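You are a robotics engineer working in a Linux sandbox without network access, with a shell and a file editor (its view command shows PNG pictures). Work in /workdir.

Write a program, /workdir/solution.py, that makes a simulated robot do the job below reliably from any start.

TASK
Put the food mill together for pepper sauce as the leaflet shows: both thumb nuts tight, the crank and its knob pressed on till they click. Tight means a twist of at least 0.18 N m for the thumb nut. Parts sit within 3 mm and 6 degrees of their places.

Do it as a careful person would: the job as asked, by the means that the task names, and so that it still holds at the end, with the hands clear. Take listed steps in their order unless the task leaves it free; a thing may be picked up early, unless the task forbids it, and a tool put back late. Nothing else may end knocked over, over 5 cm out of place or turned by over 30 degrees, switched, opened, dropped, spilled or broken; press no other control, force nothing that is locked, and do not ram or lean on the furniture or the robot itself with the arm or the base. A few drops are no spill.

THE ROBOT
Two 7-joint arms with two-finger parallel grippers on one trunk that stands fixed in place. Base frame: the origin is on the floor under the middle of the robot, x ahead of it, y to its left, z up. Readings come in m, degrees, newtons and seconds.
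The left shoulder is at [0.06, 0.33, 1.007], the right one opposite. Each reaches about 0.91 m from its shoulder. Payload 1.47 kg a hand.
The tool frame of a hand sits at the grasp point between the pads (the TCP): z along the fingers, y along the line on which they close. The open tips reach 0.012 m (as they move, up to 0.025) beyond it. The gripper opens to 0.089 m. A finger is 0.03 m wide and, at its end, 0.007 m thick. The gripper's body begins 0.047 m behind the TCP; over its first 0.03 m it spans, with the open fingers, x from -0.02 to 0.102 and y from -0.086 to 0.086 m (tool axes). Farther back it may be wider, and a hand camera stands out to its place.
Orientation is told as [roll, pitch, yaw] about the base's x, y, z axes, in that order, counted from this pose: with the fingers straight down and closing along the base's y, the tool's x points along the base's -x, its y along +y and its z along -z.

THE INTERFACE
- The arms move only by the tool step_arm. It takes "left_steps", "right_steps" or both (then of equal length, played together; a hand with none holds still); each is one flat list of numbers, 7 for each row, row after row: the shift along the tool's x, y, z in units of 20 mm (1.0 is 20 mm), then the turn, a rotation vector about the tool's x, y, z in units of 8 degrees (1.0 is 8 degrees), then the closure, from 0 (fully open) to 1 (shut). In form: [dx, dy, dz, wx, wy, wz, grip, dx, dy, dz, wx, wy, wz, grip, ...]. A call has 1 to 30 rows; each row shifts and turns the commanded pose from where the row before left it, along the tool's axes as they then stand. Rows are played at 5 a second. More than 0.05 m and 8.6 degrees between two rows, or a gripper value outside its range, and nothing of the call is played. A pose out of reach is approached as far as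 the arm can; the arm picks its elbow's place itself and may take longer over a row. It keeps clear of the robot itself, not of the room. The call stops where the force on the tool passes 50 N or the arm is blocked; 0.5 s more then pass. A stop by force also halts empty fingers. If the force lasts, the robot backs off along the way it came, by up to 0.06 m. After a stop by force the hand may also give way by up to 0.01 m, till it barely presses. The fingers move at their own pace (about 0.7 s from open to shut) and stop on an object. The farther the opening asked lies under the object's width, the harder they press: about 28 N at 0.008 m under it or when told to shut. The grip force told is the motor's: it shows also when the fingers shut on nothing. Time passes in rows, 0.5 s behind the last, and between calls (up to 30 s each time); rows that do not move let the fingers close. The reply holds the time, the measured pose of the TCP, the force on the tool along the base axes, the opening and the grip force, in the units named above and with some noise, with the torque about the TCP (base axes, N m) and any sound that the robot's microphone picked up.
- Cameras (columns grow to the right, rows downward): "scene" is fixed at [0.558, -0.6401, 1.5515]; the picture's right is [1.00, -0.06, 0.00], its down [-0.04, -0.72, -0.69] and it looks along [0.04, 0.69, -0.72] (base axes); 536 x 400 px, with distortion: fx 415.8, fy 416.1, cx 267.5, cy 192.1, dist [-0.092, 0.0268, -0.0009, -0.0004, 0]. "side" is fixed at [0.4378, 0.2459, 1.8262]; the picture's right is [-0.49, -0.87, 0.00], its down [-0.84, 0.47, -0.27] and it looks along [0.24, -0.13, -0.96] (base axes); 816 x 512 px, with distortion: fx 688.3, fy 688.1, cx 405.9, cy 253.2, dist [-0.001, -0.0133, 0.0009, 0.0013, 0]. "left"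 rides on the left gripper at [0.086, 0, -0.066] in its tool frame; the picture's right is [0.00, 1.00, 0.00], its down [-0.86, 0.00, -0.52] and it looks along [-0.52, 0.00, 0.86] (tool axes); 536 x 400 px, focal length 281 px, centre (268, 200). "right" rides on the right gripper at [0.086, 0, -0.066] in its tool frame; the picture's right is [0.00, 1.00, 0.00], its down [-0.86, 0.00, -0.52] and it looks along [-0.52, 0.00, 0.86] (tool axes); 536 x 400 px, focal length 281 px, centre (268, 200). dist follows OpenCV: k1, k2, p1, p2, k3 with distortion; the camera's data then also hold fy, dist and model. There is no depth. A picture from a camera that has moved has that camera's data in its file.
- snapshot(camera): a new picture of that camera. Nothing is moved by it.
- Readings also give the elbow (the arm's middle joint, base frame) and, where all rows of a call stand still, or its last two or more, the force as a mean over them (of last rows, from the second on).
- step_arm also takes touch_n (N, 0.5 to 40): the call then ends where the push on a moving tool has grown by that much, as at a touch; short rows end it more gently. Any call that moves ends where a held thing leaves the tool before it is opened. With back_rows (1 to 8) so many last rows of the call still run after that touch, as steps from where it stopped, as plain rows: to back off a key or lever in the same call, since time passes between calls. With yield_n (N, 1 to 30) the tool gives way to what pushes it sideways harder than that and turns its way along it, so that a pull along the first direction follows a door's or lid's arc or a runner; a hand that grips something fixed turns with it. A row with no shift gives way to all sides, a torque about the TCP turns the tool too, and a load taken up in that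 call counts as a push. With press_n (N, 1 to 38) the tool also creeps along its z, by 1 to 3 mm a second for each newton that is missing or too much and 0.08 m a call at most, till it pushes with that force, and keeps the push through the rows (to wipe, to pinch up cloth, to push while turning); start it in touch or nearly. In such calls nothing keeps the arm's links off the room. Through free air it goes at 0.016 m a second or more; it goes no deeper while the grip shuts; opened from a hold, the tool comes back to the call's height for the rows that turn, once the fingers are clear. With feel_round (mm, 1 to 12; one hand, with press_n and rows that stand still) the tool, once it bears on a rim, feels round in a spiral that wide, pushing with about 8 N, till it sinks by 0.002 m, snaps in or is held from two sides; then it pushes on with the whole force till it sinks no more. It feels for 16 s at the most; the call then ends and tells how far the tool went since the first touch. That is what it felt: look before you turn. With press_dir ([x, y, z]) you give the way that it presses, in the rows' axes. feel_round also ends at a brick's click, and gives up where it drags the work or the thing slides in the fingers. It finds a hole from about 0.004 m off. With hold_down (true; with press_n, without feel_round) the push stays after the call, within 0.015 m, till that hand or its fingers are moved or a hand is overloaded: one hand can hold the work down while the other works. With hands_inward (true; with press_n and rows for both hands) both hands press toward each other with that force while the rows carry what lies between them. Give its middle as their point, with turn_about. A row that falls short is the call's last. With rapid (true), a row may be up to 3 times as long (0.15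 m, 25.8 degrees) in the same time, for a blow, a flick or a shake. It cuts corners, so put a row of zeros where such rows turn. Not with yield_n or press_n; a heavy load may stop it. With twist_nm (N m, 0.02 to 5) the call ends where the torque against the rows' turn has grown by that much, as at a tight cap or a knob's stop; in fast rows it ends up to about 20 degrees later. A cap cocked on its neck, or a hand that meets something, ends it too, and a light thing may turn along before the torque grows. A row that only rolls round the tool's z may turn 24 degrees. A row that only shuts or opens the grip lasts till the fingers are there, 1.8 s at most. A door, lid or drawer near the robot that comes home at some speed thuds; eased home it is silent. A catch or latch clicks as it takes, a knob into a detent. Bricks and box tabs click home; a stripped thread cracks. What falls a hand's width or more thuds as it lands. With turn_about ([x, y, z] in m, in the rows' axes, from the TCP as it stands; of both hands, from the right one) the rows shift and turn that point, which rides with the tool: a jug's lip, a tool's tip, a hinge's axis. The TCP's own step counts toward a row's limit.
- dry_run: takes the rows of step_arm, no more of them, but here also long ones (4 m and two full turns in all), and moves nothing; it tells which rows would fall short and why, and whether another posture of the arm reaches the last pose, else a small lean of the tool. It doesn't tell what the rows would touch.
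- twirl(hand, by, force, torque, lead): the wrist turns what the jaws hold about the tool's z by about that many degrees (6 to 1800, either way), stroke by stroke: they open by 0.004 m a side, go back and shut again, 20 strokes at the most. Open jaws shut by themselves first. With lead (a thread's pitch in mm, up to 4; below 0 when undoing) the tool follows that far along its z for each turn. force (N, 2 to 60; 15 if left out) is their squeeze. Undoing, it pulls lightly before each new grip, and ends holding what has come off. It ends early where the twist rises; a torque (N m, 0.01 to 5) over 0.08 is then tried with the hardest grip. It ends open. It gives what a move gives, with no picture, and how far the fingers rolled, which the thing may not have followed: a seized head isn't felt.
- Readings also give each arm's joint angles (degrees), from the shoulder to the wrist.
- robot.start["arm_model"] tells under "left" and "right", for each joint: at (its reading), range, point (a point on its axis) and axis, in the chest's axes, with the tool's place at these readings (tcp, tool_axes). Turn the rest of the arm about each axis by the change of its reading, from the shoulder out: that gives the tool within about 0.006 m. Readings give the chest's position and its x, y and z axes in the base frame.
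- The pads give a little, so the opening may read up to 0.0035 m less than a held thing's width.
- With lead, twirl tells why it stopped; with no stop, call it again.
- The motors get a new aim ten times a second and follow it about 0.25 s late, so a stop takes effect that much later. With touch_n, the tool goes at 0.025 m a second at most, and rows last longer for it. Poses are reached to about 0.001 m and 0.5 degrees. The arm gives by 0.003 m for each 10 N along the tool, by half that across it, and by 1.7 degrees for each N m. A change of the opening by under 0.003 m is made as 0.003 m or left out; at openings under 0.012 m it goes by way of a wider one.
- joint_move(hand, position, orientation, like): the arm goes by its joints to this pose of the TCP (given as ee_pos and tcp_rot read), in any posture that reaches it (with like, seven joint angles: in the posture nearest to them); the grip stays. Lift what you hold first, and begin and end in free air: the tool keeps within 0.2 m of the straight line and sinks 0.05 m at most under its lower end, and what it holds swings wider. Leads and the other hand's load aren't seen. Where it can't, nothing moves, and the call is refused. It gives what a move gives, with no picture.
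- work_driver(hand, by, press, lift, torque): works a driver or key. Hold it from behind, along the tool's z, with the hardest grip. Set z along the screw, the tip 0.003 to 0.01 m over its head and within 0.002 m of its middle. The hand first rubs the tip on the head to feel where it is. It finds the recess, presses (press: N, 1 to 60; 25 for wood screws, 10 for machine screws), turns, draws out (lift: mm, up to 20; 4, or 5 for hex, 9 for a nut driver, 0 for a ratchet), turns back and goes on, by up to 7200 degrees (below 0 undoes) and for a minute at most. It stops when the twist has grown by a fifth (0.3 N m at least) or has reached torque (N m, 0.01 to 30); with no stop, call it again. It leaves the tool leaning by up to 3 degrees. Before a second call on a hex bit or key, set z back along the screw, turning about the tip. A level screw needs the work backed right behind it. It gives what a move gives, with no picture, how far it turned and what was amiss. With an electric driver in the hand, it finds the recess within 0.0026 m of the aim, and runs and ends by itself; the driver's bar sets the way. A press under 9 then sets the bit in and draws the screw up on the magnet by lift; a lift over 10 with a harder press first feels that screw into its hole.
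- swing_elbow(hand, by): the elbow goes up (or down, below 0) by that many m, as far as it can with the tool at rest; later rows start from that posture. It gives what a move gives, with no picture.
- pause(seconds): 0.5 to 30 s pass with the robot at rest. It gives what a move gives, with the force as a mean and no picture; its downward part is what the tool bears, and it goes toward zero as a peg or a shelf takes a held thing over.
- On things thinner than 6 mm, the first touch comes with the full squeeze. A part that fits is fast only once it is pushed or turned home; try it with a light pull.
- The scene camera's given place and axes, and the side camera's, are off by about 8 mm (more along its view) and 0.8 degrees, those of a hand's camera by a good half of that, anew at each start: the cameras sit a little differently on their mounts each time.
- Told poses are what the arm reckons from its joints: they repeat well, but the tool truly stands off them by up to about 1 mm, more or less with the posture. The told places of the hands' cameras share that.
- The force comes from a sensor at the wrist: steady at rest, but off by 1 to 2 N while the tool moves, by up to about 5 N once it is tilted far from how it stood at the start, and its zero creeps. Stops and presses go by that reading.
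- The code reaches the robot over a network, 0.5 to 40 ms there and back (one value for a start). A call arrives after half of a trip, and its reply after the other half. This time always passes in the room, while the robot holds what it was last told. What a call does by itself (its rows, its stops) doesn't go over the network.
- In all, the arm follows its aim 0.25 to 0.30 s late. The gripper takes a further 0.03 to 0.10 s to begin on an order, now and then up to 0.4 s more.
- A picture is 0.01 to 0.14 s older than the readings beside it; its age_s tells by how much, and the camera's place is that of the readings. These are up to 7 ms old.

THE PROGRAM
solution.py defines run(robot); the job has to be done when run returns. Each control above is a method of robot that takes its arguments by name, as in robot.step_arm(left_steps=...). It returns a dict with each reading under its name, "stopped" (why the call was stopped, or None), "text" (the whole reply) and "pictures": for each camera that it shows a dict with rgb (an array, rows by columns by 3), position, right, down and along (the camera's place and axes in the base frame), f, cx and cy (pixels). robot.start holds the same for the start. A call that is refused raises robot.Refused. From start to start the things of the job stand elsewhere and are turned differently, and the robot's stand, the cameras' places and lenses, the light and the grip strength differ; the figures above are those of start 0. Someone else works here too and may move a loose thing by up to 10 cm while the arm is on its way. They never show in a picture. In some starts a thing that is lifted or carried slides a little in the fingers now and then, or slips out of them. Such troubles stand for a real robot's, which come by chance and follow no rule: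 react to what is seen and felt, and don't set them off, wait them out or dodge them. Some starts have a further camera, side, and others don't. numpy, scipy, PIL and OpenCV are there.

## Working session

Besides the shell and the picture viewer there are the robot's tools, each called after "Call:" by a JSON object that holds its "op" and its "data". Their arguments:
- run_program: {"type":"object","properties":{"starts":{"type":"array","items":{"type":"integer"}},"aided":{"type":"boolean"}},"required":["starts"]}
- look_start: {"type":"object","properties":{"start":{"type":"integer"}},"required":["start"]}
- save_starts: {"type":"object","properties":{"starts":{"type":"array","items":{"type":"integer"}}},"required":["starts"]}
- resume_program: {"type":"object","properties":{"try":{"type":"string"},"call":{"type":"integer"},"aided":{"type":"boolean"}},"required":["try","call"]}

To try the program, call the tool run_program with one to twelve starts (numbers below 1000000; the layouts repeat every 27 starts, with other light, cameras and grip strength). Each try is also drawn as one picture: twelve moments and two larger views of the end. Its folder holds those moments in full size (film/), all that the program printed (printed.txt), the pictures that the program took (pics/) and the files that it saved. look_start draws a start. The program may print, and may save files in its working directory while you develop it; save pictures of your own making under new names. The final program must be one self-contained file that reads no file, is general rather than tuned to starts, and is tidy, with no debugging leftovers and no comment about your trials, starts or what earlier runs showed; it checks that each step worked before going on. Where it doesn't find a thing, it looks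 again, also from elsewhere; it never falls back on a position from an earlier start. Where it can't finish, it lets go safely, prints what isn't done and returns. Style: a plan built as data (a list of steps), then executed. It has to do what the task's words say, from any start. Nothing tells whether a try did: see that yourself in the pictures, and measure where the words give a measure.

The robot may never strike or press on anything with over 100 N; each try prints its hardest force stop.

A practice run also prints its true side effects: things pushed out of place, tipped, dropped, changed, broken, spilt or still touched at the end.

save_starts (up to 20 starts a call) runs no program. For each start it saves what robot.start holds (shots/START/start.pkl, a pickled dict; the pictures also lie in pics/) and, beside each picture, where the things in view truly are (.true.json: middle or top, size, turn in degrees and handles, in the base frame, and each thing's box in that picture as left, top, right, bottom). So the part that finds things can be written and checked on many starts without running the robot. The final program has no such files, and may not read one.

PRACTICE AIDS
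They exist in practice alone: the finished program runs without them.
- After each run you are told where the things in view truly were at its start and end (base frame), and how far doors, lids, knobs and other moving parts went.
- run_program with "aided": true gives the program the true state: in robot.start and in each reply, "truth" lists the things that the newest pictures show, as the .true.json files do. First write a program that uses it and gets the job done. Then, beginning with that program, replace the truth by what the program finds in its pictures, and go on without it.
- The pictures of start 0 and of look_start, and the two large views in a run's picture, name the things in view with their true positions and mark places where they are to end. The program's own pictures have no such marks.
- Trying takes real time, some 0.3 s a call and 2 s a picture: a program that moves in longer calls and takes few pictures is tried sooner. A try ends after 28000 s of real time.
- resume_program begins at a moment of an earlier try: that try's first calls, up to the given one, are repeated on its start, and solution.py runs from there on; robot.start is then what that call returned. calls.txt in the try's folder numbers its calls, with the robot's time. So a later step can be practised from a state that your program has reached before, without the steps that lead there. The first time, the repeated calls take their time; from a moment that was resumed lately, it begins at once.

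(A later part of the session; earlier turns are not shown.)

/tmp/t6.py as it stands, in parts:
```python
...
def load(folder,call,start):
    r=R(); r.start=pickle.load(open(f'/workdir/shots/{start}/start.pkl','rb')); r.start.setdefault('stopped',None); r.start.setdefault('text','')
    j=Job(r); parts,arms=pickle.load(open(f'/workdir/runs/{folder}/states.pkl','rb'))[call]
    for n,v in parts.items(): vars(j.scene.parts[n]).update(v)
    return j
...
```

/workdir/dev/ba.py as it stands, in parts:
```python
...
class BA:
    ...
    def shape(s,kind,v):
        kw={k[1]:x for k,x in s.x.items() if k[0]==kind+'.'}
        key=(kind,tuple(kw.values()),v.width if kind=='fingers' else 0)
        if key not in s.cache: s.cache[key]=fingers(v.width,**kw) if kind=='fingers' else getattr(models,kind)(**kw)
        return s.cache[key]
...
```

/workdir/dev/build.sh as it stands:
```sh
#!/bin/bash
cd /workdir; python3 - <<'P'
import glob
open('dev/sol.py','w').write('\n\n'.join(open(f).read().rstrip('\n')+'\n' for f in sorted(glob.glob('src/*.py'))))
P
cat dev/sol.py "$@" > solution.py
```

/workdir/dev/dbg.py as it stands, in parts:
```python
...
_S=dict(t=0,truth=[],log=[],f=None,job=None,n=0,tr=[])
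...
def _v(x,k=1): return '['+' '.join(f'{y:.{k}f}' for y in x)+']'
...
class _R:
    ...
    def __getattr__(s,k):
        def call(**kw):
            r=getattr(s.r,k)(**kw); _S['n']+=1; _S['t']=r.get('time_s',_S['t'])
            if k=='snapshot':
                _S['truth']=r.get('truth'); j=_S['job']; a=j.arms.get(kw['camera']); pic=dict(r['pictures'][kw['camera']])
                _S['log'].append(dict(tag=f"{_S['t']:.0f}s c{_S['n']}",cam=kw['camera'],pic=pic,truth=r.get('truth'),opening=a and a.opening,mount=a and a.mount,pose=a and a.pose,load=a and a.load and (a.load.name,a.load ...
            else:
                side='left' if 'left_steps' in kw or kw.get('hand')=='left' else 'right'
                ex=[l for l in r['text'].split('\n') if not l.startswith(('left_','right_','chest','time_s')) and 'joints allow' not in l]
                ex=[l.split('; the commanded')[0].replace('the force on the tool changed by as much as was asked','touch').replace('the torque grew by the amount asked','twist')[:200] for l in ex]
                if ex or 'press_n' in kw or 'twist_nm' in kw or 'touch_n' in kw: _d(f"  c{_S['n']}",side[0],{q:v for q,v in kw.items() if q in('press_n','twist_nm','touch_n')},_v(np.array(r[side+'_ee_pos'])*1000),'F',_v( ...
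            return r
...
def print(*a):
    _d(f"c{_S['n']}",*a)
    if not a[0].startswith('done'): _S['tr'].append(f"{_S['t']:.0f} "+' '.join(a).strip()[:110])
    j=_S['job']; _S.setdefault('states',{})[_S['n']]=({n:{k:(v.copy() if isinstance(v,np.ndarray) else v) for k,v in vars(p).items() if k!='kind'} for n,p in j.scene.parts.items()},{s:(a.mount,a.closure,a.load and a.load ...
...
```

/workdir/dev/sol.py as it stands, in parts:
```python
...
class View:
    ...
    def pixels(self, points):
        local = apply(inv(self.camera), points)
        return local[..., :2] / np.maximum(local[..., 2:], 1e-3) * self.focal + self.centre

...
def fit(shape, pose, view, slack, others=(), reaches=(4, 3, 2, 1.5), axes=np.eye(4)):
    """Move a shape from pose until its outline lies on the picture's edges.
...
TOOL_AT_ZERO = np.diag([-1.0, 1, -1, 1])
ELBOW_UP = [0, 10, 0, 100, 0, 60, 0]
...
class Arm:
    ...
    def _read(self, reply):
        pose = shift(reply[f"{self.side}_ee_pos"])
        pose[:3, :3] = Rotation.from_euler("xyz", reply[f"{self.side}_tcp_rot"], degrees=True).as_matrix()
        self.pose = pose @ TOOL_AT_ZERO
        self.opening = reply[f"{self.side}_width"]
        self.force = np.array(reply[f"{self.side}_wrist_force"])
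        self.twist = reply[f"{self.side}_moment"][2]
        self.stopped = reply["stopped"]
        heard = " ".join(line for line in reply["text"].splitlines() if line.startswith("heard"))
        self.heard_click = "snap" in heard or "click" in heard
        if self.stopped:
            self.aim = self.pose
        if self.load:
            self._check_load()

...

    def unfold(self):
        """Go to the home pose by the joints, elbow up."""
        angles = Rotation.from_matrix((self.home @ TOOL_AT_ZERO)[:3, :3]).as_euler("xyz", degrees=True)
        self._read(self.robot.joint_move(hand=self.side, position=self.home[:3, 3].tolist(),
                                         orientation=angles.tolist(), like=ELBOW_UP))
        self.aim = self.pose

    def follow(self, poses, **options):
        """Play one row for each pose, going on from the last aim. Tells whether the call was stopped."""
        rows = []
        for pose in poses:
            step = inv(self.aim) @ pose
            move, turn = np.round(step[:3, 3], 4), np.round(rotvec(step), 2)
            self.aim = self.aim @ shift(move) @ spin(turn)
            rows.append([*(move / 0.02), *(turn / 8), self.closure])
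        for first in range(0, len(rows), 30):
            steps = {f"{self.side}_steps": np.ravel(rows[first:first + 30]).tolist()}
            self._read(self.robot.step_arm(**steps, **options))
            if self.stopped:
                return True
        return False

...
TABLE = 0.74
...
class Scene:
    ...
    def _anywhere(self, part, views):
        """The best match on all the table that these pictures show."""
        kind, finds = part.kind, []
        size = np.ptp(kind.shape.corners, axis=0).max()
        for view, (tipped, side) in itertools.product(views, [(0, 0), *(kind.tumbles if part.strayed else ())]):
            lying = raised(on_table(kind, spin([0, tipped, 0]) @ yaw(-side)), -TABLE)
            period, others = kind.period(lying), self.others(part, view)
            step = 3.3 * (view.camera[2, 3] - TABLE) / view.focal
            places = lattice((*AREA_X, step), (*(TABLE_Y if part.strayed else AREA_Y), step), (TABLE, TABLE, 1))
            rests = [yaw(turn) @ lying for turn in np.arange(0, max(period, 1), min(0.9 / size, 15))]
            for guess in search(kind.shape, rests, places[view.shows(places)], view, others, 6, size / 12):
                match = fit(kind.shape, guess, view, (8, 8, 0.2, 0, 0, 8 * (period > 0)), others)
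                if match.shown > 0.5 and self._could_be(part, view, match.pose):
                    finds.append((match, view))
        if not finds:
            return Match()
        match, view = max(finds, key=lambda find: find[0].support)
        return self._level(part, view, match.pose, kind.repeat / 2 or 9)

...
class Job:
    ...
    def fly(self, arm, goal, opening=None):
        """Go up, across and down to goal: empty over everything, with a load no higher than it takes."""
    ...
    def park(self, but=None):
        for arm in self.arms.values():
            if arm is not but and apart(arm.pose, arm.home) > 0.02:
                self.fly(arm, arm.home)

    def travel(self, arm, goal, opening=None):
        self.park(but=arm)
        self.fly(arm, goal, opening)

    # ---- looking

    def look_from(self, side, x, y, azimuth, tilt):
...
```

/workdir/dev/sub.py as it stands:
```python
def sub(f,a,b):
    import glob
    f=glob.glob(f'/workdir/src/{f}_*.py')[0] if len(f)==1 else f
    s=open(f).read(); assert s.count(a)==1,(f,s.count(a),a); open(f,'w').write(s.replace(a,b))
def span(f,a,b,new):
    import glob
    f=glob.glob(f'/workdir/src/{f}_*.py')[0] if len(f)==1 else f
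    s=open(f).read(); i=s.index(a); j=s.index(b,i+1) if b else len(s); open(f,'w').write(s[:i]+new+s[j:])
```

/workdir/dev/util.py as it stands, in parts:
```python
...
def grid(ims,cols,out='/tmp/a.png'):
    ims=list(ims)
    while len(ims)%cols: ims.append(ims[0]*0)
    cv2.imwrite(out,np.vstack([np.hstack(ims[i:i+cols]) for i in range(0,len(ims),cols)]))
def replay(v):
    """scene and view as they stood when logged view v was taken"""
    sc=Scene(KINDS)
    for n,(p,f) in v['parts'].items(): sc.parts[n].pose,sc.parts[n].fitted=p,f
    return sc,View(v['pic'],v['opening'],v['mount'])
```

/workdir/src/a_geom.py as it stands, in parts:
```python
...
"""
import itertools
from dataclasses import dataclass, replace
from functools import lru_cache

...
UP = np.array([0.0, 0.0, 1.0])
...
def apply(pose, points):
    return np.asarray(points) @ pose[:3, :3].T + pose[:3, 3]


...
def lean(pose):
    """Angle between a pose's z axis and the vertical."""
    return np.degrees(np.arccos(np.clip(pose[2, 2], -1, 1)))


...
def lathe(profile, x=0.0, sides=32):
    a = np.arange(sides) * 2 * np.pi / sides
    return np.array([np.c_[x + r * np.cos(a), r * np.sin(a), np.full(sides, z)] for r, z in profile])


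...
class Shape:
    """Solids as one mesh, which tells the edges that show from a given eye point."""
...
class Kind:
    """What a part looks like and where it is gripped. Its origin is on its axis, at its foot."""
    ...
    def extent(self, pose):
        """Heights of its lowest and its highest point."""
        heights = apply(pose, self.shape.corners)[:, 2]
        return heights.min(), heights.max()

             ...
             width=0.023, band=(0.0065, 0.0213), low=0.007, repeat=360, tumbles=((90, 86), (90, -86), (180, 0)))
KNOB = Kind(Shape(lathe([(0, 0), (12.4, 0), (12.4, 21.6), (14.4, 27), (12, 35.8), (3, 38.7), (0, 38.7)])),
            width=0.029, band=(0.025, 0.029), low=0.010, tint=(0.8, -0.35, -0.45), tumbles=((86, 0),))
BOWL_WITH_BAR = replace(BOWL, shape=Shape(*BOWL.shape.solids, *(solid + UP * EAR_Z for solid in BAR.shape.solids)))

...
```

```bash
cd /workdir && cat dev/ev.py; grep -n "out of reach" runs/023_start*/dbg.txt | cut -c1-290 | head -20; grep -v "track_mill\|track_fitted\|twist_nm" runs/023_start17/dbg.txt | awk '/tighten the right/{f=1} f' | cut -c1-150
```

```text
"""summary of aided debug runs: python3 dev/ev.py 016"""
import sys,glob,pickle,re,numpy as np
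for f in sorted(glob.glob(f'/workdir/runs/{sys.argv[1]}*')):
    L=open(f+'/dbg.txt').read().split('\n'); out=[]
    q={}
    for l in L:
        m=re.search(r'v\d+ (track\w+|spot) (.*) q([-\d.]+)/',l)
        if m and float(m[3])>=.4: q.setdefault(m[1],[]).append((float(m[3]),m[2]))
    print(f.split('/')[-1],L[-2][:40],'|',' '.join(f"{k[-4:]}:{min(v)[0]}({min(v)[1][-5:]})" for k,v in q.items()))
    try: a,e=pickle.load(open(f+'/end.pkl','rb'))
    except Exception: continue
    log=pickle.load(open(f+'/log.pkl','rb'))
    # nut turn relative to the bowl between first sitting on the stud and the end
    for nm in('left nut','right nut'):
        first=last=None
        for v in log:
            p=v['parts'][nm][0]; T=v['truth'] or []
            b=[t for t in T if t['name']=='food mill bowl']; n=[t for t in T if t['name']=='thumb nut' and p is not None and np.linalg.norm(p[:3,3]+[0,0,.008]-t['centre'])<.006]
            if b and n and .88<n[0]['centre'][2]<.8965:
                last=n[0]['yaw']-b[0]['yaw']
                if first is None: first=last
        if first is not None: out.append(f"{nm[0]}:{(first-last+180)%360-180:.0f}")
    print('    past seat',*out)
runs/023_start17/dbg.txt:252:945   c499 r {} [670.7 -54.8 954.6] F [-0.1 -0.6 -0.8] Mz 0.02 w 0.0228 28.4 right hand out of reach, approached as far as the arm can: row 22 (row 22: joint 1 at its end (1 is at the shoulder); short by 0.002 m and 8.0 degrees)
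runs/023_start17/dbg.txt:253:946   c500 r {} [681.7 -57.8 933.0] F [-0.3 -0.2 -1.1] Mz 0.01 w 0.0228 27.5 right hand out of reach, approached as far as the arm can: row 2 (row 2: joint 1 at its end (1 is at the shoulder); short by 0.015 m and 1.0 degrees)
runs/023_start17/dbg.txt:292:1089   c564 r {} [692.5 31.0 973.8] F [-0.4 -0.2 -0.4] Mz 0.02 w 0.0429 0.0 right hand out of reach, approached as far as the arm can: row 2 (row 2: joint 1 at its end (1 is at the shoulder); short by 0.022 m and 0.0 degrees)
runs/023_start17/dbg.txt:293:1090   c565 r {} [692.3 31.2 976.2] F [-0.1 -0.6 -0.4] Mz 0.04 w 0.0429 0.1 right hand out of reach, approached as far as the arm can: row 1 (row 1: joint 1 at its end (1 is at the shoulder); short by 0.02 m and 0.0 degrees)
runs/023_start17/dbg.txt:294:1090   c566 r {} [692.0 30.4 980.0] F [-0.3 -0.3 -0.2] Mz 0.02 w 0.0429 0.1 right hand out of reach, approached as far as the arm can: row 1 (row 1: joint 1 at its end (1 is at the shoulder); short by 0.016 m and 0.0 degrees)
runs/023_start17/dbg.txt:296:1092   c567 r {} [692.2 29.2 984.9] F [0.1 0.1 -0.9] Mz 0.01 w 0.0429 0.1 right hand out of reach, approached as far as the arm can: row 1 (row 1: joint 1 at its end (1 is at the shoulder); short by 0.005 m and 0.0 degrees)
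runs/023_start17/dbg.txt:297:1092   c568 r {} [692.0 29.2 986.4] F [-0.2 0.0 -0.6] Mz 0.02 w 0.0429 0.1 right hand out of reach, approached as far as the arm can: row 1 (row 1: joint 1 at its end (1 is at the shoulder); short by 0.004 m and 0.0 degrees)
runs/023_start17/dbg.txt:298:1093   c569 r {} [691.7 28.6 987.9] F [-0.3 -0.1 -0.3] Mz 0.02 w 0.0429 0.1 right hand out of reach, approached as far as the arm can: row 1 (row 1: joint 1 at its end (1 is at the shoulder); short by 0.003 m and 0.0 degrees)
runs/023_start4/dbg.txt:238:848   c520 r {} [702.5 -105.6 966.5] F [-0.6 -0.6 0.8] Mz -0.04 w 0.0884 0.0 right hand out of reach, approached as far as the arm can: row 1 (row 1: joint 1 at its end (1 is at the shoulder); short by 0.004 m and 0.0 degrees)
runs/023_start4/dbg.txt:241:865   c526 r {} [703.2 -105.9 967.9] F [-0.1 -1.1 0.3] Mz -0.02 w 0.0428 0.1 right hand out of reach, approached as far as the arm can: row 1 (row 1: joint 1 at its end (1 is at the shoulder); short by 0.004 m and 0.0 degrees)
runs/023_start4/dbg.txt:243:869   c530 r {} [703.7 -105.4 970.3] F [-0.1 -1.0 0.0] Mz -0.02 w 0.0428 0.1 right hand out of reach, approached as far as the arm can: row 1 (row 1: joint 1 at its end (1 is at the shoulder); short by 0.003 m and 4.0 degrees)
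629 c380 done: tighten the right thumb nut
629 take crank left tilt30>30 az-35>-38 from[652 -175 740] to[691 92 905] lean0>0 cost1.1
645   v87 track_loose crank q0.66/0.96 e[0.8 0.9 0.4] a-0.6 0.3s
648   c388 l {'touch_n': 6} [651.4 -173.9 777.1] F [-1.3 0.1 0.0] Mz 0.06 w 0.0369 0.0
653   c390 l {} [671.4 -26.2 948.6] F [-1.6 0.0 0.1] Mz 0.09 w 0.0 22.9 heard: thud stopped in row 16 (left hand): the held thing left the tool
653 c390   trouble: the crank slipped out of the fingers
676   v92 spot crank q0.71/0.66 e[2.8 -0.2 -0.6] a-0.0 lean90.0/90 18.9s
707   c415 r {'touch_n': 6} [673.4 -17.9 878.6] F [0.0 -0.1 0.1] Mz 0.0 w 0.0405 0.0
716   c417 r {'touch_n': 25} [676.0 19.6 879.1] F [-1.0 -4.8 -0.3] Mz -0.27 w 0.0267 27.8
719 take crank right tilt50>-35 az-21>-96 from[633 -17 751] to[696 -35 741] lean90>5 cost2.6
727   v95 track_loose crank q0.70/0.73 e[1.0 0.3 -0.6] a-0.1 lean90.0/90 7.5s
737   c427 r {'touch_n': 6} [602.3 -4.8 769.5] F [-0.1 -0.1 -0.4] Mz 0.08 w 0.0372 0.1
747   c431 r {'touch_n': 4} [694.3 -50.8 773.2] F [-0.2 -0.3 0.0] Mz 0.0 w 0.0228 27.6 stopped in row 6 (right hand): touch
749   v96 track_loose crank q0.88/1.00 e[0.2 -1.0 0.2] a-0.4 181.0s
749 take crank right tilt-10>-10 az-86>109 from[696 -34 740] to[614 -32 740] lean0>0 cost12.9
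783   v97 track_loose crank q0.70/1.00 e[0.3 -1.1 0.2] a-0.7 20.5s
808   c440 r {'touch_n': 6} [695.5 -29.2 774.9] F [-0.3 0.0 -0.2] Mz -0.01 w 0.0369 0.0
810   c442 r {} [690.4 -28.9 820.6] F [-0.4 0.2 -0.6] Mz -0.01 w 0.0 22.7 stopped in row 5 (right hand): the held thing left the tool
810 c442   trouble: the crank slipped out of the fingers
840   v102 spot crank q0.76/1.00 e[0.7 -1.6 0.4] a0.8 14.7s
840 take crank right tilt35>35 az76>76 from[701 -23 740] to[697 -60 740] lean0>0 cost3.2
865   v103 track_loose crank q0.75/0.70 e[0.4 0.1 0.4] a-0.1 4.8s
873   c469 r {'touch_n': 6} [699.8 -25.4 776.2] F [-0.3 -0.4 -0.2] Mz -0.02 w 0.0372 0.1
876   c471 r {} [699.2 -24.4 883.5] F [0.0 -0.4 -0.7] Mz 0.01 w 0.0 20.5 stopped in row 6 (right hand): the held thing left the tool
876 c471   trouble: the crank slipped out of the fingers
904   v108 spot crank q0.68/1.00 e[1.0 0.4 -0.6] a-0.6 lean90.0/90 16.3s
904 take crank right tilt50>-35 az76>-74 from[711 -23 751] to[645 -40 741] lean90>5 cost1.8
929   v109 track_loose crank q0.66/0.79 e[0.1 0.3 -0.7] a0.6 lean90.0/90 6.2s
939   c497 r {'touch_n': 6} [703.8 -52.5 770.0] F [-0.4 -0.5 -0.1] Mz -0.03 w 0.0369 0.1
945   c499 r {} [670.7 -54.8 954.6] F [-0.1 -0.6 -0.8] Mz 0.02 w 0.0228 28.4 right hand out of reach, approached as far as the arm can: row 22 (row 22
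946   c500 r {} [681.7 -57.8 933.0] F [-0.3 -0.2 -1.1] Mz 0.01 w 0.0228 27.5 right hand out of reach, approached as far as the arm can: row 2 (row 2: 
951   c503 r {'touch_n': 4} [649.7 -54.2 772.7] F [-0.5 -0.4 0.2] Mz -0.01 w 0.0228 28.4 stopped in row 6 (right hand): touch
953   v110 track_loose crank q0.85/1.00 e[-0.4 -0.8 -0.6] a0.5 139.3s
953 take crank left tilt15>15 az20>-99 from[645 -38 739] to[693 129 905] lean0>0 cost3.0
996   v111 track_loose crank q0.43/1.00 e[0.9 0.0 -0.5] a-0.5 5.6s
1004   c513 l {'touch_n': 6} [650.6 -35.7 775.1] F [-1.0 -0.1 0.5] Mz 0.0 w 0.0372 0.1
1011   v112 track_held crank q0.68/0.83 e[0.6 0.5 -0.2] a-0.2 lean0.9/0 0.1s
1012   v113 track_held crank q0.67/0.83 e[1.0 0.8 -0.1] a0.5 lean0.3/1 0.1s
1015   c519 l {'touch_n': 4} [692.0 122.9 940.5] F [-0.9 -0.6 0.9] Mz 0.05 w 0.0228 27.8 stopped in row 8 (left hand): touch
1015   v114 track_held crank q0.66/0.81 e[0.6 1.1 -1.6] a-0.1 lean2.0/0 0.1s
1031   c530 r {'touch_n': 6} [674.8 17.7 878.0] F [0.1 -0.1 0.1] Mz 0.0 w 0.0399 0.0
1040   c532 r {'touch_n': 25} [695.2 -16.9 878.1] F [-2.1 3.1 -4.3] Mz 0.06 w 0.0267 27.8
1043 c536 done: put the crank on the shaft
1056   c543 l {'touch_n': 3} [703.5 100.0 954.6] F [-0.7 0.0 1.0] Mz -0.01 w 0.0 20.9 stopped in row 8 (left hand): touch
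1057   c544 l {'press_n': 10} [703.1 100.4 954.5] F [-0.6 0.0 9.9] Mz 0.01 w 0.0 22.4
1059   c545 l {'press_n': 17} [703.1 100.5 954.4] F [-0.7 -0.2 16.6] Mz 0.01 w 0.0 21.8
1060   c546 l {'press_n': 24} [703.4 100.5 953.2] F [-2.2 0.9 23.5] Mz -0.01 w 0.0 22.7 heard: snap
1063 c548 done: press the crank till it clicks
1063 take knob right tilt20>20 az15>15 from[732 -144 740] to[696 32 910] lean0>0 cost0.4
1074   v119 track_loose knob q0.82/1.00 e[0.1 -0.3 0.3] 0.1s
1077   c555 r {'touch_n': 6} [727.1 -144.5 777.9] F [-0.4 -0.4 0.0] Mz 0.03 w 0.0432 0.1
1083   v120 track_held knob q0.79/0.87 e[0.5 -0.2 -0.7] 0.1s
1084   v121 track_held knob q0.79/0.87 e[-0.3 -0.3 -1.1] lean0.1/1 0.1s
1087   c561 r {'touch_n': 4} [692.5 31.5 949.2] F [-0.1 -0.3 0.7] Mz 0.03 w 0.0285 28.0 stopped in row 8 (right hand): touch
1087   v122 track_held knob q0.84/0.87 e[-0.1 0.4 -1.1] lean0.1/1 0.1s
1089   c564 r {} [692.5 31.0 973.8] F [-0.4 -0.2 -0.4] Mz 0.02 w 0.0429 0.0 right hand out of reach, approached as far as the arm can: row 2 (row 2: j
1090   c565 r {} [692.3 31.2 976.2] F [-0.1 -0.6 -0.4] Mz 0.04 w 0.0429 0.1 right hand out of reach, approached as far as the arm can: row 1 (row 1: j
1090   c566 r {} [692.0 30.4 980.0] F [-0.3 -0.3 -0.2] Mz 0.02 w 0.0429 0.1 right hand out of reach, approached as far as the arm can: row 1 (row 1: j
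1090 c566   trouble: the right arm doesn't reach its aim
1092   c567 r {} [692.2 29.2 984.9] F [0.1 0.1 -0.9] Mz 0.01 w 0.0429 0.1 right hand out of reach, approached as far as the arm can: row 1 (row 1: joi
1092   c568 r {} [692.0 29.2 986.4] F [-0.2 0.0 -0.6] Mz 0.02 w 0.0429 0.1 right hand out of reach, approached as far as the arm can: row 1 (row 1: jo
1093   c569 r {} [691.7 28.6 987.9] F [-0.3 -0.1 -0.3] Mz 0.02 w 0.0429 0.1 right hand out of reach, approached as far as the arm can: row 1 (row 1: j
1094 c570 done: put the knob on the crank
1099   c574 r {'touch_n': 3} [696.7 35.8 976.8] F [-0.3 -0.4 0.1] Mz 0.01 w 0.0 21.6 stopped in row 7 (right hand): touch
1101   c575 r {'press_n': 10} [696.4 34.9 976.2] F [-0.5 -1.6 10.5] Mz 0.01 w 0.0 22.0
1102   c576 r {'press_n': 17} [696.9 34.7 975.8] F [-0.6 -2.1 16.3] Mz 0.01 w 0.0 22.0
1104   c577 r {'press_n': 24} [696.8 33.8 975.0] F [-0.6 -3.0 22.9] Mz 0.01 w 0.0 21.9 heard: snap
1106 c579 done: press the knob till it clicks
1119 c584 done: see that the crank lies along the bar
1123 c585 done: take the hands clear
1123 c585 The food mill is put together.
```

```bash
cd /workdir && cat dev/show.py dev/util.py; python3 dev/show.py 023_start4 3 2 170,130,370,330 93 105 106 107 114 139
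```

```text
import sys; sys.path.insert(0,'/workdir/dev')
from util import *
# show.py run cols scale crop|- idx...
log=pickle.load(open(glob.glob(f'/workdir/runs/{sys.argv[1]}*/log.pkl')[0],'rb'))
if len(sys.argv)<3: print([(i,e['tag']) for i,e in enumerate(log)]); sys.exit()
cols,sc=int(sys.argv[2]),float(sys.argv[3]); ims=[]
for i in sys.argv[5:]:
    e=log[int(i)]; im=e['pic']['rgb'][:,:,::-1]
    if sys.argv[4]!='-': x0,y0,x1,y1=map(int,sys.argv[4].split(',')); im=im[y0:y1,x0:x1]
    im=cv2.resize(im,None,fx=sc,fy=sc,interpolation=cv2.INTER_CUBIC); cv2.putText(im,f"{i} {e['tag']}",(4,14),0,.5,(0,255,255),1); ims.append(im)
grid(ims,cols)
import sys; sys.path.insert(0,'/workdir/dev')
from sol import *
import pickle,glob,time
np.set_printoptions(precision=2,suppress=True,linewidth=170)
NAMES={'food mill bowl':'bowl','sieve disc':'disc','mill paddle':'paddle','spacer sleeve':'sleeve','cross bar':'bar','thumb nut':'nut','mill crank':'crank','crank knob':'knob'}
SHAPES=dict(bowl=BOWL.shape,disc=DISC.shape,paddle=PADDLE.shape,sleeve=SLEEVE.shape,bar=BAR.shape,nut=NUT.shape,crank=CRANK.shape,knob=KNOB.shape)
def true_pose(t):
    k=NAMES[t['name']]; T=shift([*t['centre'][:2],t['foot_top_z'][0]])@yaw(t['yaw'])
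    return k,T@shift({'bowl':[0,-.0485,0],'crank':[-.0305,0,0]}.get(k,[0,0,0]))
def six(T): return np.r_[T[:3,3]*1000,rotvec(T)]
def draw(v,things,sc=1,im=None):
    if im is None: im=cv2.resize(np.clip(v.image,0,255).astype(np.uint8)[:,:,::-1],None,fx=sc,fy=sc,interpolation=cv2.INTER_CUBIC)
    for sh,T in things:
        eye=apply(inv(T),v.camera[:3,3]); P,D=sh.outline(eye,4*norm(eye)/v.focal)
        for p in v.pixels(apply(T,P)): cv2.circle(im,tuple(int(x) for x in np.round(np.clip((p+.5)*sc-.5,-1e4,1e4)*16)),10,(0,255,0),-1,cv2.LINE_AA,4)
    return im
def grid(ims,cols,out='/tmp/a.png'):
    ims=list(ims)
    while len(ims)%cols: ims.append(ims[0]*0)
    cv2.imwrite(out,np.vstack([np.hstack(ims[i:i+cols]) for i in range(0,len(ims),cols)]))
def replay(v):
    """scene and view as they stood when logged view v was taken"""
    sc=Scene(KINDS)
    for n,(p,f) in v['parts'].items(): sc.parts[n].pose,sc.parts[n].fitted=p,f
    return sc,View(v['pic'],v['opening'],v['mount'])Traceback (most recent call last):
  File "/workdir/dev/show.py", line 8, in <module>
    e=log[int(i)]; im=e['pic']['rgb'][:,:,::-1]
      ~~~^^^^^^^^
IndexError: list index out of range
```

View /tmp/a.png

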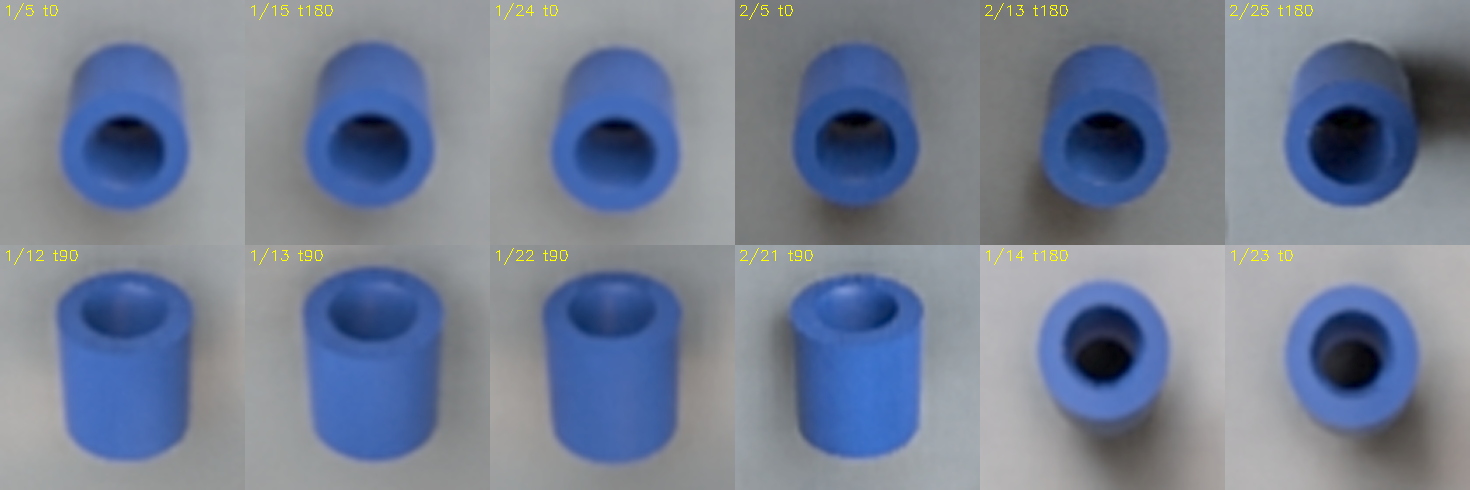

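```bash
cd /workdir && sed -i "s#glob.glob(f'/workdir/runs/{sys.argv\[1\]}\*/log.pkl')\[0\]#sorted(glob.glob(f'/workdir/runs/{sys.argv[1]}*/log.pkl'),key=len)[0]#" dev/show.py && sed -i 's/(first-last+180)%360-180/(first-last+45+180)%360-180/' dev/ev.py && cat > /tmp/k.py <<'E'
import sys; sys.path.insert(0,'/workdir/dev')
from util import *
log=pickle.load(open('/workdir/runs/023_start4/log.pkl','rb')); ims=[]
for i in (81,93,105,106,107,114,139,132):
    v=log[i]; sc,view=replay(v); t=[t for t in v['truth'] if t['name']=='crank knob']
    if not t: continue
    t=t[0]; print(i,t)
    u=view.pixels(np.array(t['centre'])).astype(int); im=cv2.copyMakeBorder(v['pic']['rgb'][:,:,::-1],80,80,80,80,0)[u[1]+10:u[1]+150,u[0]+10:u[0]+150]
    if im.shape[:2]==(140,140): ims.append(cv2.resize(im,None,fx=2.5,fy=2.5,interpolation=cv2.INTER_CUBIC))
grid(ims,4)
E
python3 /tmp/k.py | cut -c1-260
```

```text
81 {'name': 'crank knob', 'centre': [0.665, -0.15, 0.759], 'size': [0.029, 0.029, 0.039], 'yaw': -160.0, 'tilt': 0, 'foot_top_z': [0.74, 0.779]}
93 {'name': 'crank knob', 'centre': [0.74, -0.054, 0.76], 'size': [0.029, 0.029, 0.039], 'yaw': -36.0, 'tilt': 157, 'foot_top_z': [0.734, 0.786]}
105 {'name': 'crank knob', 'centre': [0.74, -0.054, 0.76], 'size': [0.029, 0.029, 0.039], 'yaw': -36.0, 'tilt': 157, 'foot_top_z': [0.734, 0.786]}
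106 {'name': 'crank knob', 'centre': [0.702, -0.092, 0.76], 'size': [0.029, 0.029, 0.039], 'yaw': -122.0, 'tilt': 157, 'foot_top_z': [0.734, 0.786]}
107 {'name': 'crank knob', 'centre': [0.702, -0.092, 0.76], 'size': [0.029, 0.029, 0.039], 'yaw': -122.0, 'tilt': 157, 'foot_top_z': [0.734, 0.786]}
114 {'name': 'crank knob', 'centre': [0.701, -0.093, 0.76], 'size': [0.029, 0.029, 0.039], 'yaw': -139.0, 'tilt': 156, 'foot_top_z': [0.734, 0.786]}
139 {'name': 'crank knob', 'centre': [0.701, -0.093, 0.76], 'size': [0.029, 0.029, 0.039], 'yaw': -139.0, 'tilt': 156, 'foot_top_z': [0.734, 0.786]}
132 {'name': 'crank knob', 'centre': [0.701, -0.093, 0.76], 'size': [0.029, 0.029, 0.039], 'yaw': -139.0, 'tilt': 156, 'foot_top_z': [0.734, 0.786]}
```

View /tmp/a.png

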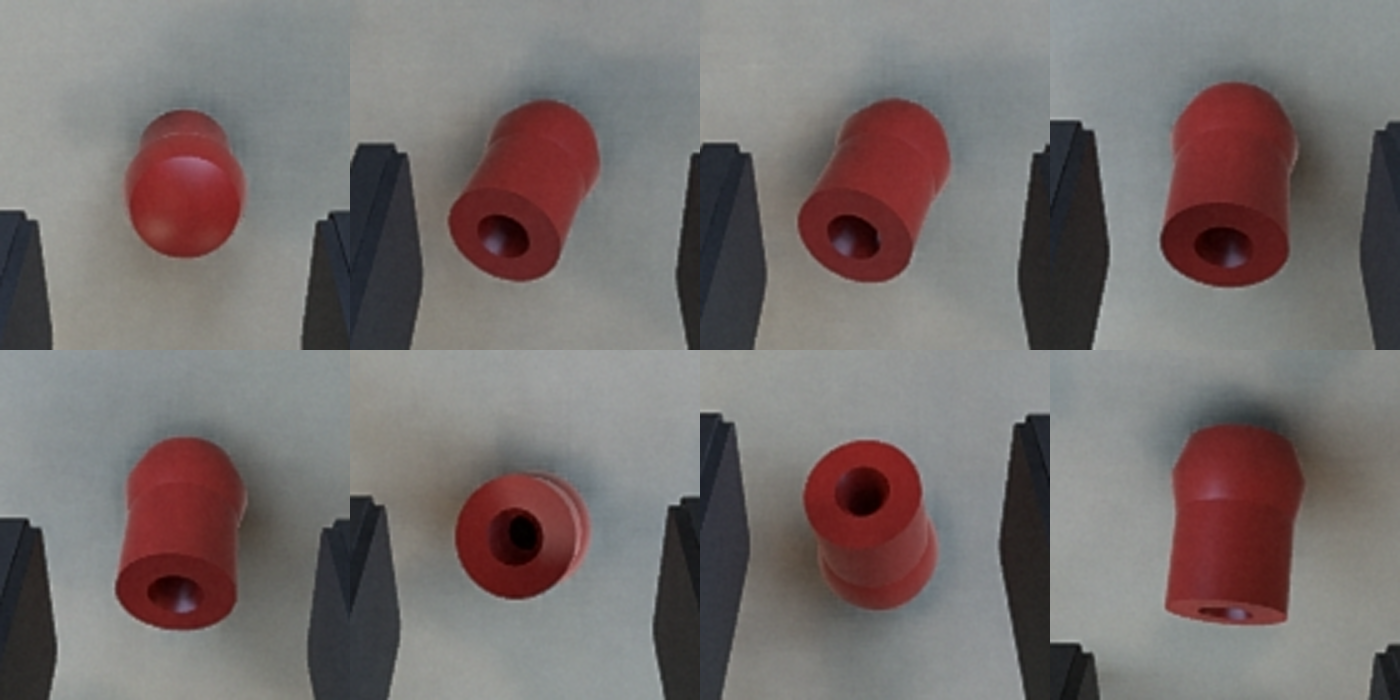

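```bash
cd /workdir && cat > /tmp/k2.py <<'E'
import sys; sys.path.insert(0,'/workdir/dev')
from util import *
log=pickle.load(open('/workdir/runs/023_start4/log.pkl','rb'))
def mk(p): return replace(KNOB,shape=Shape(lathe([(0,1),(p[0],1),(p[0],0),(12.4,0),(12.4,p[1]),(p[2],p[3]),(p[4],p[5]),(p[6],p[7]),(0,p[7])])),tumbles=((86,0),(157,0)))
p=np.array([5.3,21.6,14.4,27,11.5,35.2,3,38.7]); V=[]
for i in (81,93,106,107,114,139,132):
    sc,view=replay(log[i]); k=sc.parts['knob']; k.kind=mk(p); k.strayed=True; m=sc._anywhere(k,[view]); print(i,round(m.quality,2),round(lean(m.pose))); V.append((view,m.pose))
def score(p):
    sh=mk(p).shape; ms=[fit(sh,T,v,(3,3,1,3,3,3),[v.fingers],reaches=(2,1.5,1.5)) for v,T in V]; return np.mean([m.quality for m in ms]),ms
best,ms=score(p); print(best)
for st in (.8,.4):
    for j in range(len(p)):
        for d in (st,-st):
            q=p.copy(); q[j]+=d; s,m=score(q)
            if s>best+.002: best,p,ms=s,q,m
print(best,p,[(round(m.quality,2),round(lean(m.pose)),round((mk(p).extent(m.pose)[0]-TABLE)*1000,1)) for m in ms])
E
python3 /tmp/k2.py
```

```text
81 0.7 0
93 0.7 157
106 0.69 157
107 0.67 157
114 0.84 157
139 0.73 157
132 0.64 157
0.7537962
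0.87603825 [ 5.7 21.6 13.6 27.  11.5 35.2  3.  38.3] [(np.float32(0.89), 1, np.float64(1.4)), (np.float32(0.87), 156, np.float64(0.9)), (np.float32(0.88), 156, np.float64(1.3)), (np.float32(0.84), 156, np.float64(1.2)), (np.float32(0.95), 157, np.float64(-0.2)), (np.float32(0.86), 155, np.float64(0.5)), (np.float32(0.85), 156, np.float64(1.0))]
```

```bash
cd /workdir && python3 - <<'E'
import sys; sys.path.insert(0,'dev')
from sub import *
span('a','KNOB = Kind','BOWL_WITH_BAR','''KNOB = Kind(Shape(lathe([(0, 1), (5.6, 1), (5.6, 0), (12.4, 0), (12.4, 21.6), (14.2, 27), (11.7, 35.3), (3, 38.7),
                         (0, 38.7)])),
            width=0.029, band=(0.025, 0.029), low=0.010, tint=(0.8, -0.35, -0.45),
            tumbles=((86, 0), (157, 0), (180, 0)))
''')
sub('d','step = 3.3 * (view.camera[2, 3] - TABLE) / view.focal','step = 3.3 * max(view.camera[2, 3] - TABLE, 0.15) / view.focal')
sub('a','import itertools\n','import itertools\nfrom contextlib import suppress\n')
sub('c','''        self.stopped = reply["stopped"]
''','''        self.wound_up = abs(reply[f"{self.side}_joint angles"][0]) > 120
        self.stopped = reply["stopped"]
''')
span('c','    def unfold(self)','    def follow','''    def unfold(self):
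        """Go to the home pose by the joints, elbow up, if the robot finds a way."""
        angles = Rotation.from_matrix((self.home @ TOOL_AT_ZERO)[:3, :3]).as_euler("xyz", degrees=True)
        with suppress(self.robot.Refused):
            self._read(self.robot.joint_move(hand=self.side, position=self.home[:3, 3].tolist(),
                                             orientation=angles.tolist(), like=ELBOW_UP))
        self.aim = self.pose

''')
sub('f','''        self.park(but=arm)
        self.fly(arm, goal, opening)''','''        self.park(but=arm)
        if arm.wound_up and not arm.load:
            self.park()
            arm.unfold()
        self.fly(arm, goal, opening)''')
sub('dev/dbg.py',"""                ex=[l for l in r['text']""","""                open('joints.txt','a').write(f"c{_S['n']} {k[:5]} {side[0]} {_v(np.array(r[side+'_ee_pos'])*1000,0)} {_v(r[side+'_tcp_rot'],0)} {_v(r[side+'_joint angles'],0)}\\n")
                ex=[l for l in r['text']""")
E
bash dev/build.sh dev/dbg.py && cat > /tmp/k3.py <<'E'
import sys; sys.path.insert(0,'/workdir/dev')
from util import *
log=pickle.load(open('/workdir/runs/023_start4/log.pkl','rb'))
for i in (81,93,106,107,114,139,132):
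    sc,view=replay(log[i]); k=sc.parts['knob']; k.strayed=True; t=time.time(); m=sc._anywhere(k,[view]); print(i,round(m.quality,2),round(lean(m.pose)),apply(m.pose,UP*.0193)*1000,round(time.time()-t))
for i in (86,92,98,104,113):
    sc,view=replay(log[i]); k=sc.parts['knob']; k.strayed=True; m=sc._anywhere(k,[replay(log[j])[1] for j in range(i-4,i+1)]); print(i,round(m.quality,2),round(lean(m.pose)),apply(m.pose,UP*.0193)*1000)
E
python3 /tmp/k3.py; cd dev; timeout 300 python3 t5.py 24 5 knob | cut -c1-150
```

```text
81 0.83 0 [ 664.73 -151.71  759.37] 3
93 0.82 157 [739.92 -55.13 759.37] 2
106 0.82 157 [701.21 -93.06 759.38] 2
107 0.82 157 [701.37 -92.98 759.38] 2
114 0.91 157 [699.97 -93.82 759.26] 2
139 0.77 157 [699.57 -93.51 759.32] 2
132 0.87 157 [700.12 -94.5  759.34] 10
86 0.86 157 [739.26 -55.7  759.3 ]
92 0.97 157 [739.63 -55.26 759.29]
98 0.9 157 [740.4  -54.91 759.3 ]
104 0.97 157 [740.03 -55.49 759.29]
113 0.94 157 [699.79 -94.71 759.29]
ok 18 knob 180 0 [0.7  0.02] [ 4 -7] slidel[0 8] r55>-35:L90 r40>40:L86 r-5>60:L21 5s
FAIL 15 knob 86 84 [ 0.86 -0.05] [ 22 -14] 1s
ok 7 knob 86 177 [ 0.74 -0.07] [  2 -18] l35>35:L86 l55>-31:L0 0s
ok 17 knob 157 23 [ 0.69 -0.1 ] [ -1 -19] r5>5:L157 r-5>60:L92 r35>35:L86 r-10>60:L16 1s
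ok 10 knob 157 7 [ 0.59 -0.03] [ -8 -11] slider[0 4] r-5>60:L92 r-30>-30:L86 r-5>60:L21 1s
ok 21 knob 157 117 [ 0.75 -0.17] [  7 -27] r40>-35:L82 r25>25:L86 r-10>60:L16 1s
ok 7 knob 180 0 [ 0.75 -0.15] [  4 -26] r55>-35:L90 r40>40:L86 r-5>60:L21 2s
ok 21 knob 0 0 [ 0.67 -0.09] [ -1 -20] 0s
ok 20 knob 0 0 [ 0.75 -0.06] [  9 -16] 0s
ok 18 knob 86 -117 [0.79 0.05] [13 -4] slidel[-4  0] r50>-35:L1 0s
ok 25 knob 157 -111 [ 0.66 -0.06] [ -2 -15] r35>-35:L87 r-10>-10:L86 r-5>60:L21 0s
FAIL 22 knob 157 -73 [ 0.78 -0.11] [  5 -19] 2s
ok 22 knob 86 -99 [ 0.79 -0.11] [  6 -19] r50>-35:L1 0s
ok 10 knob 180 0 [ 0.65 -0.21] [ -1 -29] r-30>60:L90 r-10>60:L16 1s
ok 17 knob 86 -4 [ 0.8  -0.07] [ 10 -16] slider[-4  0] r35>35:L86 r-5>60:L21 5s
ok 15 knob 0 0 [ 0.74 -0.04] [  9 -13] 0s
ok 22 knob 180 0 [ 0.73 -0.12] [  0 -20] l55>-35:L90 r10>10:L86 r-5>60:L21 1s
ok 19 knob 0 0 [ 0.73 -0.08] [  6 -17] 0s
ok 20 knob 0 0 [ 0.67 -0.09] [  1 -20] 0s
ok 0 knob 157 -146 [0.64 0.02] [-4 -8] slider[0 8] l55>-35:L67 r10>10:L86 r-5>60:L21 1s
ok 26 knob 157 14 [ 0.75 -0.11] [  8 -21] r20>20:L157 r-10>60:L87 r30>30:L86 r-5>60:L21 3s
ok 21 knob 0 0 [ 0.77 -0.08] [  9 -19] 0s
ok 3 knob 180 0 [ 0.65 -0.12] [ -4 -22] r-35>55:L90 r-5>60:L21 1s
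ok 11 knob 180 0 [0.64 0.04] [ 0 -5] slider[ 0 12] l-35>55:L90 l45>45:L86 l-5>60:L21 3s
Counter({'ok': 22, 'FAIL': 2})
```

```bash
cd /workdir; grep -A14 "crank slipped" runs/023_start24/dbg.txt | cut -c1-140; for s in 40 41; do grep -B4 -A6 "didn't get hold" runs/023_start$s/dbg.txt | cut -c1-140; done; grep -B3 -A6 "bar slipped" runs/023_start42/dbg.txt | cut -c1-140
```

```text
614 c356   trouble: the crank slipped out of the fingers
639   v83 spot crank q0.72/1.00 e[1.7 -1.1 0.4] a-0.9 18.6s
639 take crank left tilt20>20 az-35>-47 from[628 -146 740] to[729 105 905] lean0>0 cost0.6
665   v84 track_loose crank q0.72/0.67 e[12.9 8.7 0.4] a5.3 6.2s
665 c377   trouble: the crank needs another grip
675 take crank left tilt15>15 az-39>-47 from[579 -173 740] to[729 105 905] lean0>0 cost0.4
678   v85 track_loose crank q0.70/0.60 e[-0.0 1.8 0.3] a-0.4 5.8s
678 c382   trouble: the crank needs another grip
687 take crank left tilt15>15 az-27>-32 from[544 -194 740] to[729 105 905] lean0>0 cost0.2
690   v86 track_loose crank q0.76/1.00 e[0.2 1.2 0.3] a-0.4 4.7s
698   c389 l {'touch_n': 6} [549.0 -196.7 776.7] F [-1.1 -0.5 0.3] Mz 0.03 w 0.0376 0.0
706   v87 track_held crank q0.83/0.76 e[0.4 1.2 -0.6] a0.5 lean0.2/1 0.2s
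706   v87 track_mill bowl q0.70/0.61 at[728 106 739] yaw-92 lean0.0 0.3s
707   v88 track_held crank q0.80/0.75 e[-0.4 1.4 -1.0] a0.4 lean0.4/1 0.2s
707   v88 track_mill bowl q0.74/0.58 at[728 106 739] yaw-92 lean0.0 0.3s
159 c87 done: put the cross bar on
159 take left nut left tilt15>15 az-45>-0 from[540 -125 740] to[649 201 887] lean0>0 cost0.6
172   v26 track_loose left nut q0.97/1.00 e[0.6 0.4 -0.1] 0.1s
176   c95 l {'touch_n': 6} [541.7 -130.4 771.3] F [0.1 0.0 0.2] Mz 0.01 w 0.0407 0.0
177 c96   trouble: the fingers didn't get hold of the left nut
180 take left nut left tilt15>15 az-45>-0 from[539 -127 740] to[649 201 887] lean0>0 cost0.6
184   v27 track_loose left nut q0.97/1.00 e[0.5 0.1 -0.1] 1.8s
184 c102   trouble: the left nut needs another grip
189 take left nut left tilt20>20 az-30>-0 from[582 -178 740] to[649 201 887] lean0>0 cost0.9
192   v28 track_loose left nut q0.92/1.00 e[0.7 -0.2 -0.1] 2.1s
197   c109 l {'touch_n': 6} [585.5 -180.1 771.8] F [-0.2 0.3 0.4] Mz 0.02 w 0.04 0.0
23 c15 done: find the parts
23 take sieve disc left tilt15>15 az0>0 from[576 319 740] to[703 107 799] lean0>0 cost0.1
54   v5 track_loose sieve disc q0.88/0.83 e[-0.5 -0.2 0.1] 0.1s
57   c21 l {'touch_n': 6} [580.9 318.8 772.9] F [-0.6 0.2 -0.1] Mz -0.01 w 0.0236 0.0
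58 c22   trouble: the fingers didn't get hold of the sieve disc
61 take sieve disc left tilt15>15 az0>0 from[576 319 740] to[703 107 799] lean0>0 cost0.1
65   v6 track_loose sieve disc q0.90/1.00 e[0.0 0.6 -0.4] 0.2s
65 c28   trouble: the sieve disc needs another grip
68 take sieve disc left tilt15>15 az0>0 from[624 388 739] to[703 107 799] lean0>0 cost0.1
72   v7 track_loose sieve disc q0.84/0.83 e[0.1 0.6 -0.6] 0.2s
74   c35 l {'touch_n': 6} [628.9 387.7 772.9] F [-0.4 0.0 0.1] Mz 0.0 w 0.0239 0.1
137   v20 track_loose cross bar q0.89/0.74 e[0.8 -0.3 0.3] a-0.1 0.3s
140   c72 r {'touch_n': 6} [756.8 -56.4 770.6] F [-0.3 0.1 -0.5] Mz -0.02 w 0.0404 0.1
143   c74 r {} [756.8 -57.3 856.5] F [-0.3 0.0 -0.8] Mz -0.02 w 0.0 20.7 stopped in row 5 (right hand): the held thing left the tool
143 c74   trouble: the cross bar slipped out of the fingers
172   v25 spot cross bar q0.94/1.00 e[1.4 -0.5 0.4] a-0.2 6.3s
172 take cross bar right tilt20>20 az-5>91 from[718 -48 740] to[645 96 871] lean0>0 cost7.6
188   v26 track_loose cross bar q0.91/0.82 e[1.7 -1.0 0.3] a-0.3 2.2s
194   c103 r {'touch_n': 6} [746.1 -51.7 770.0] F [-0.3 0.0 -0.7] Mz -0.02 w 0.0404 0.0
200   v27 track_held cross bar q0.79/0.51 e[0.5 -0.4 -1.3] a0.0 0.2s
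200   v27 track_mill bowl q0.77/0.46 e[-0.1 0.2 -0.9] a0.1 0.1s
```

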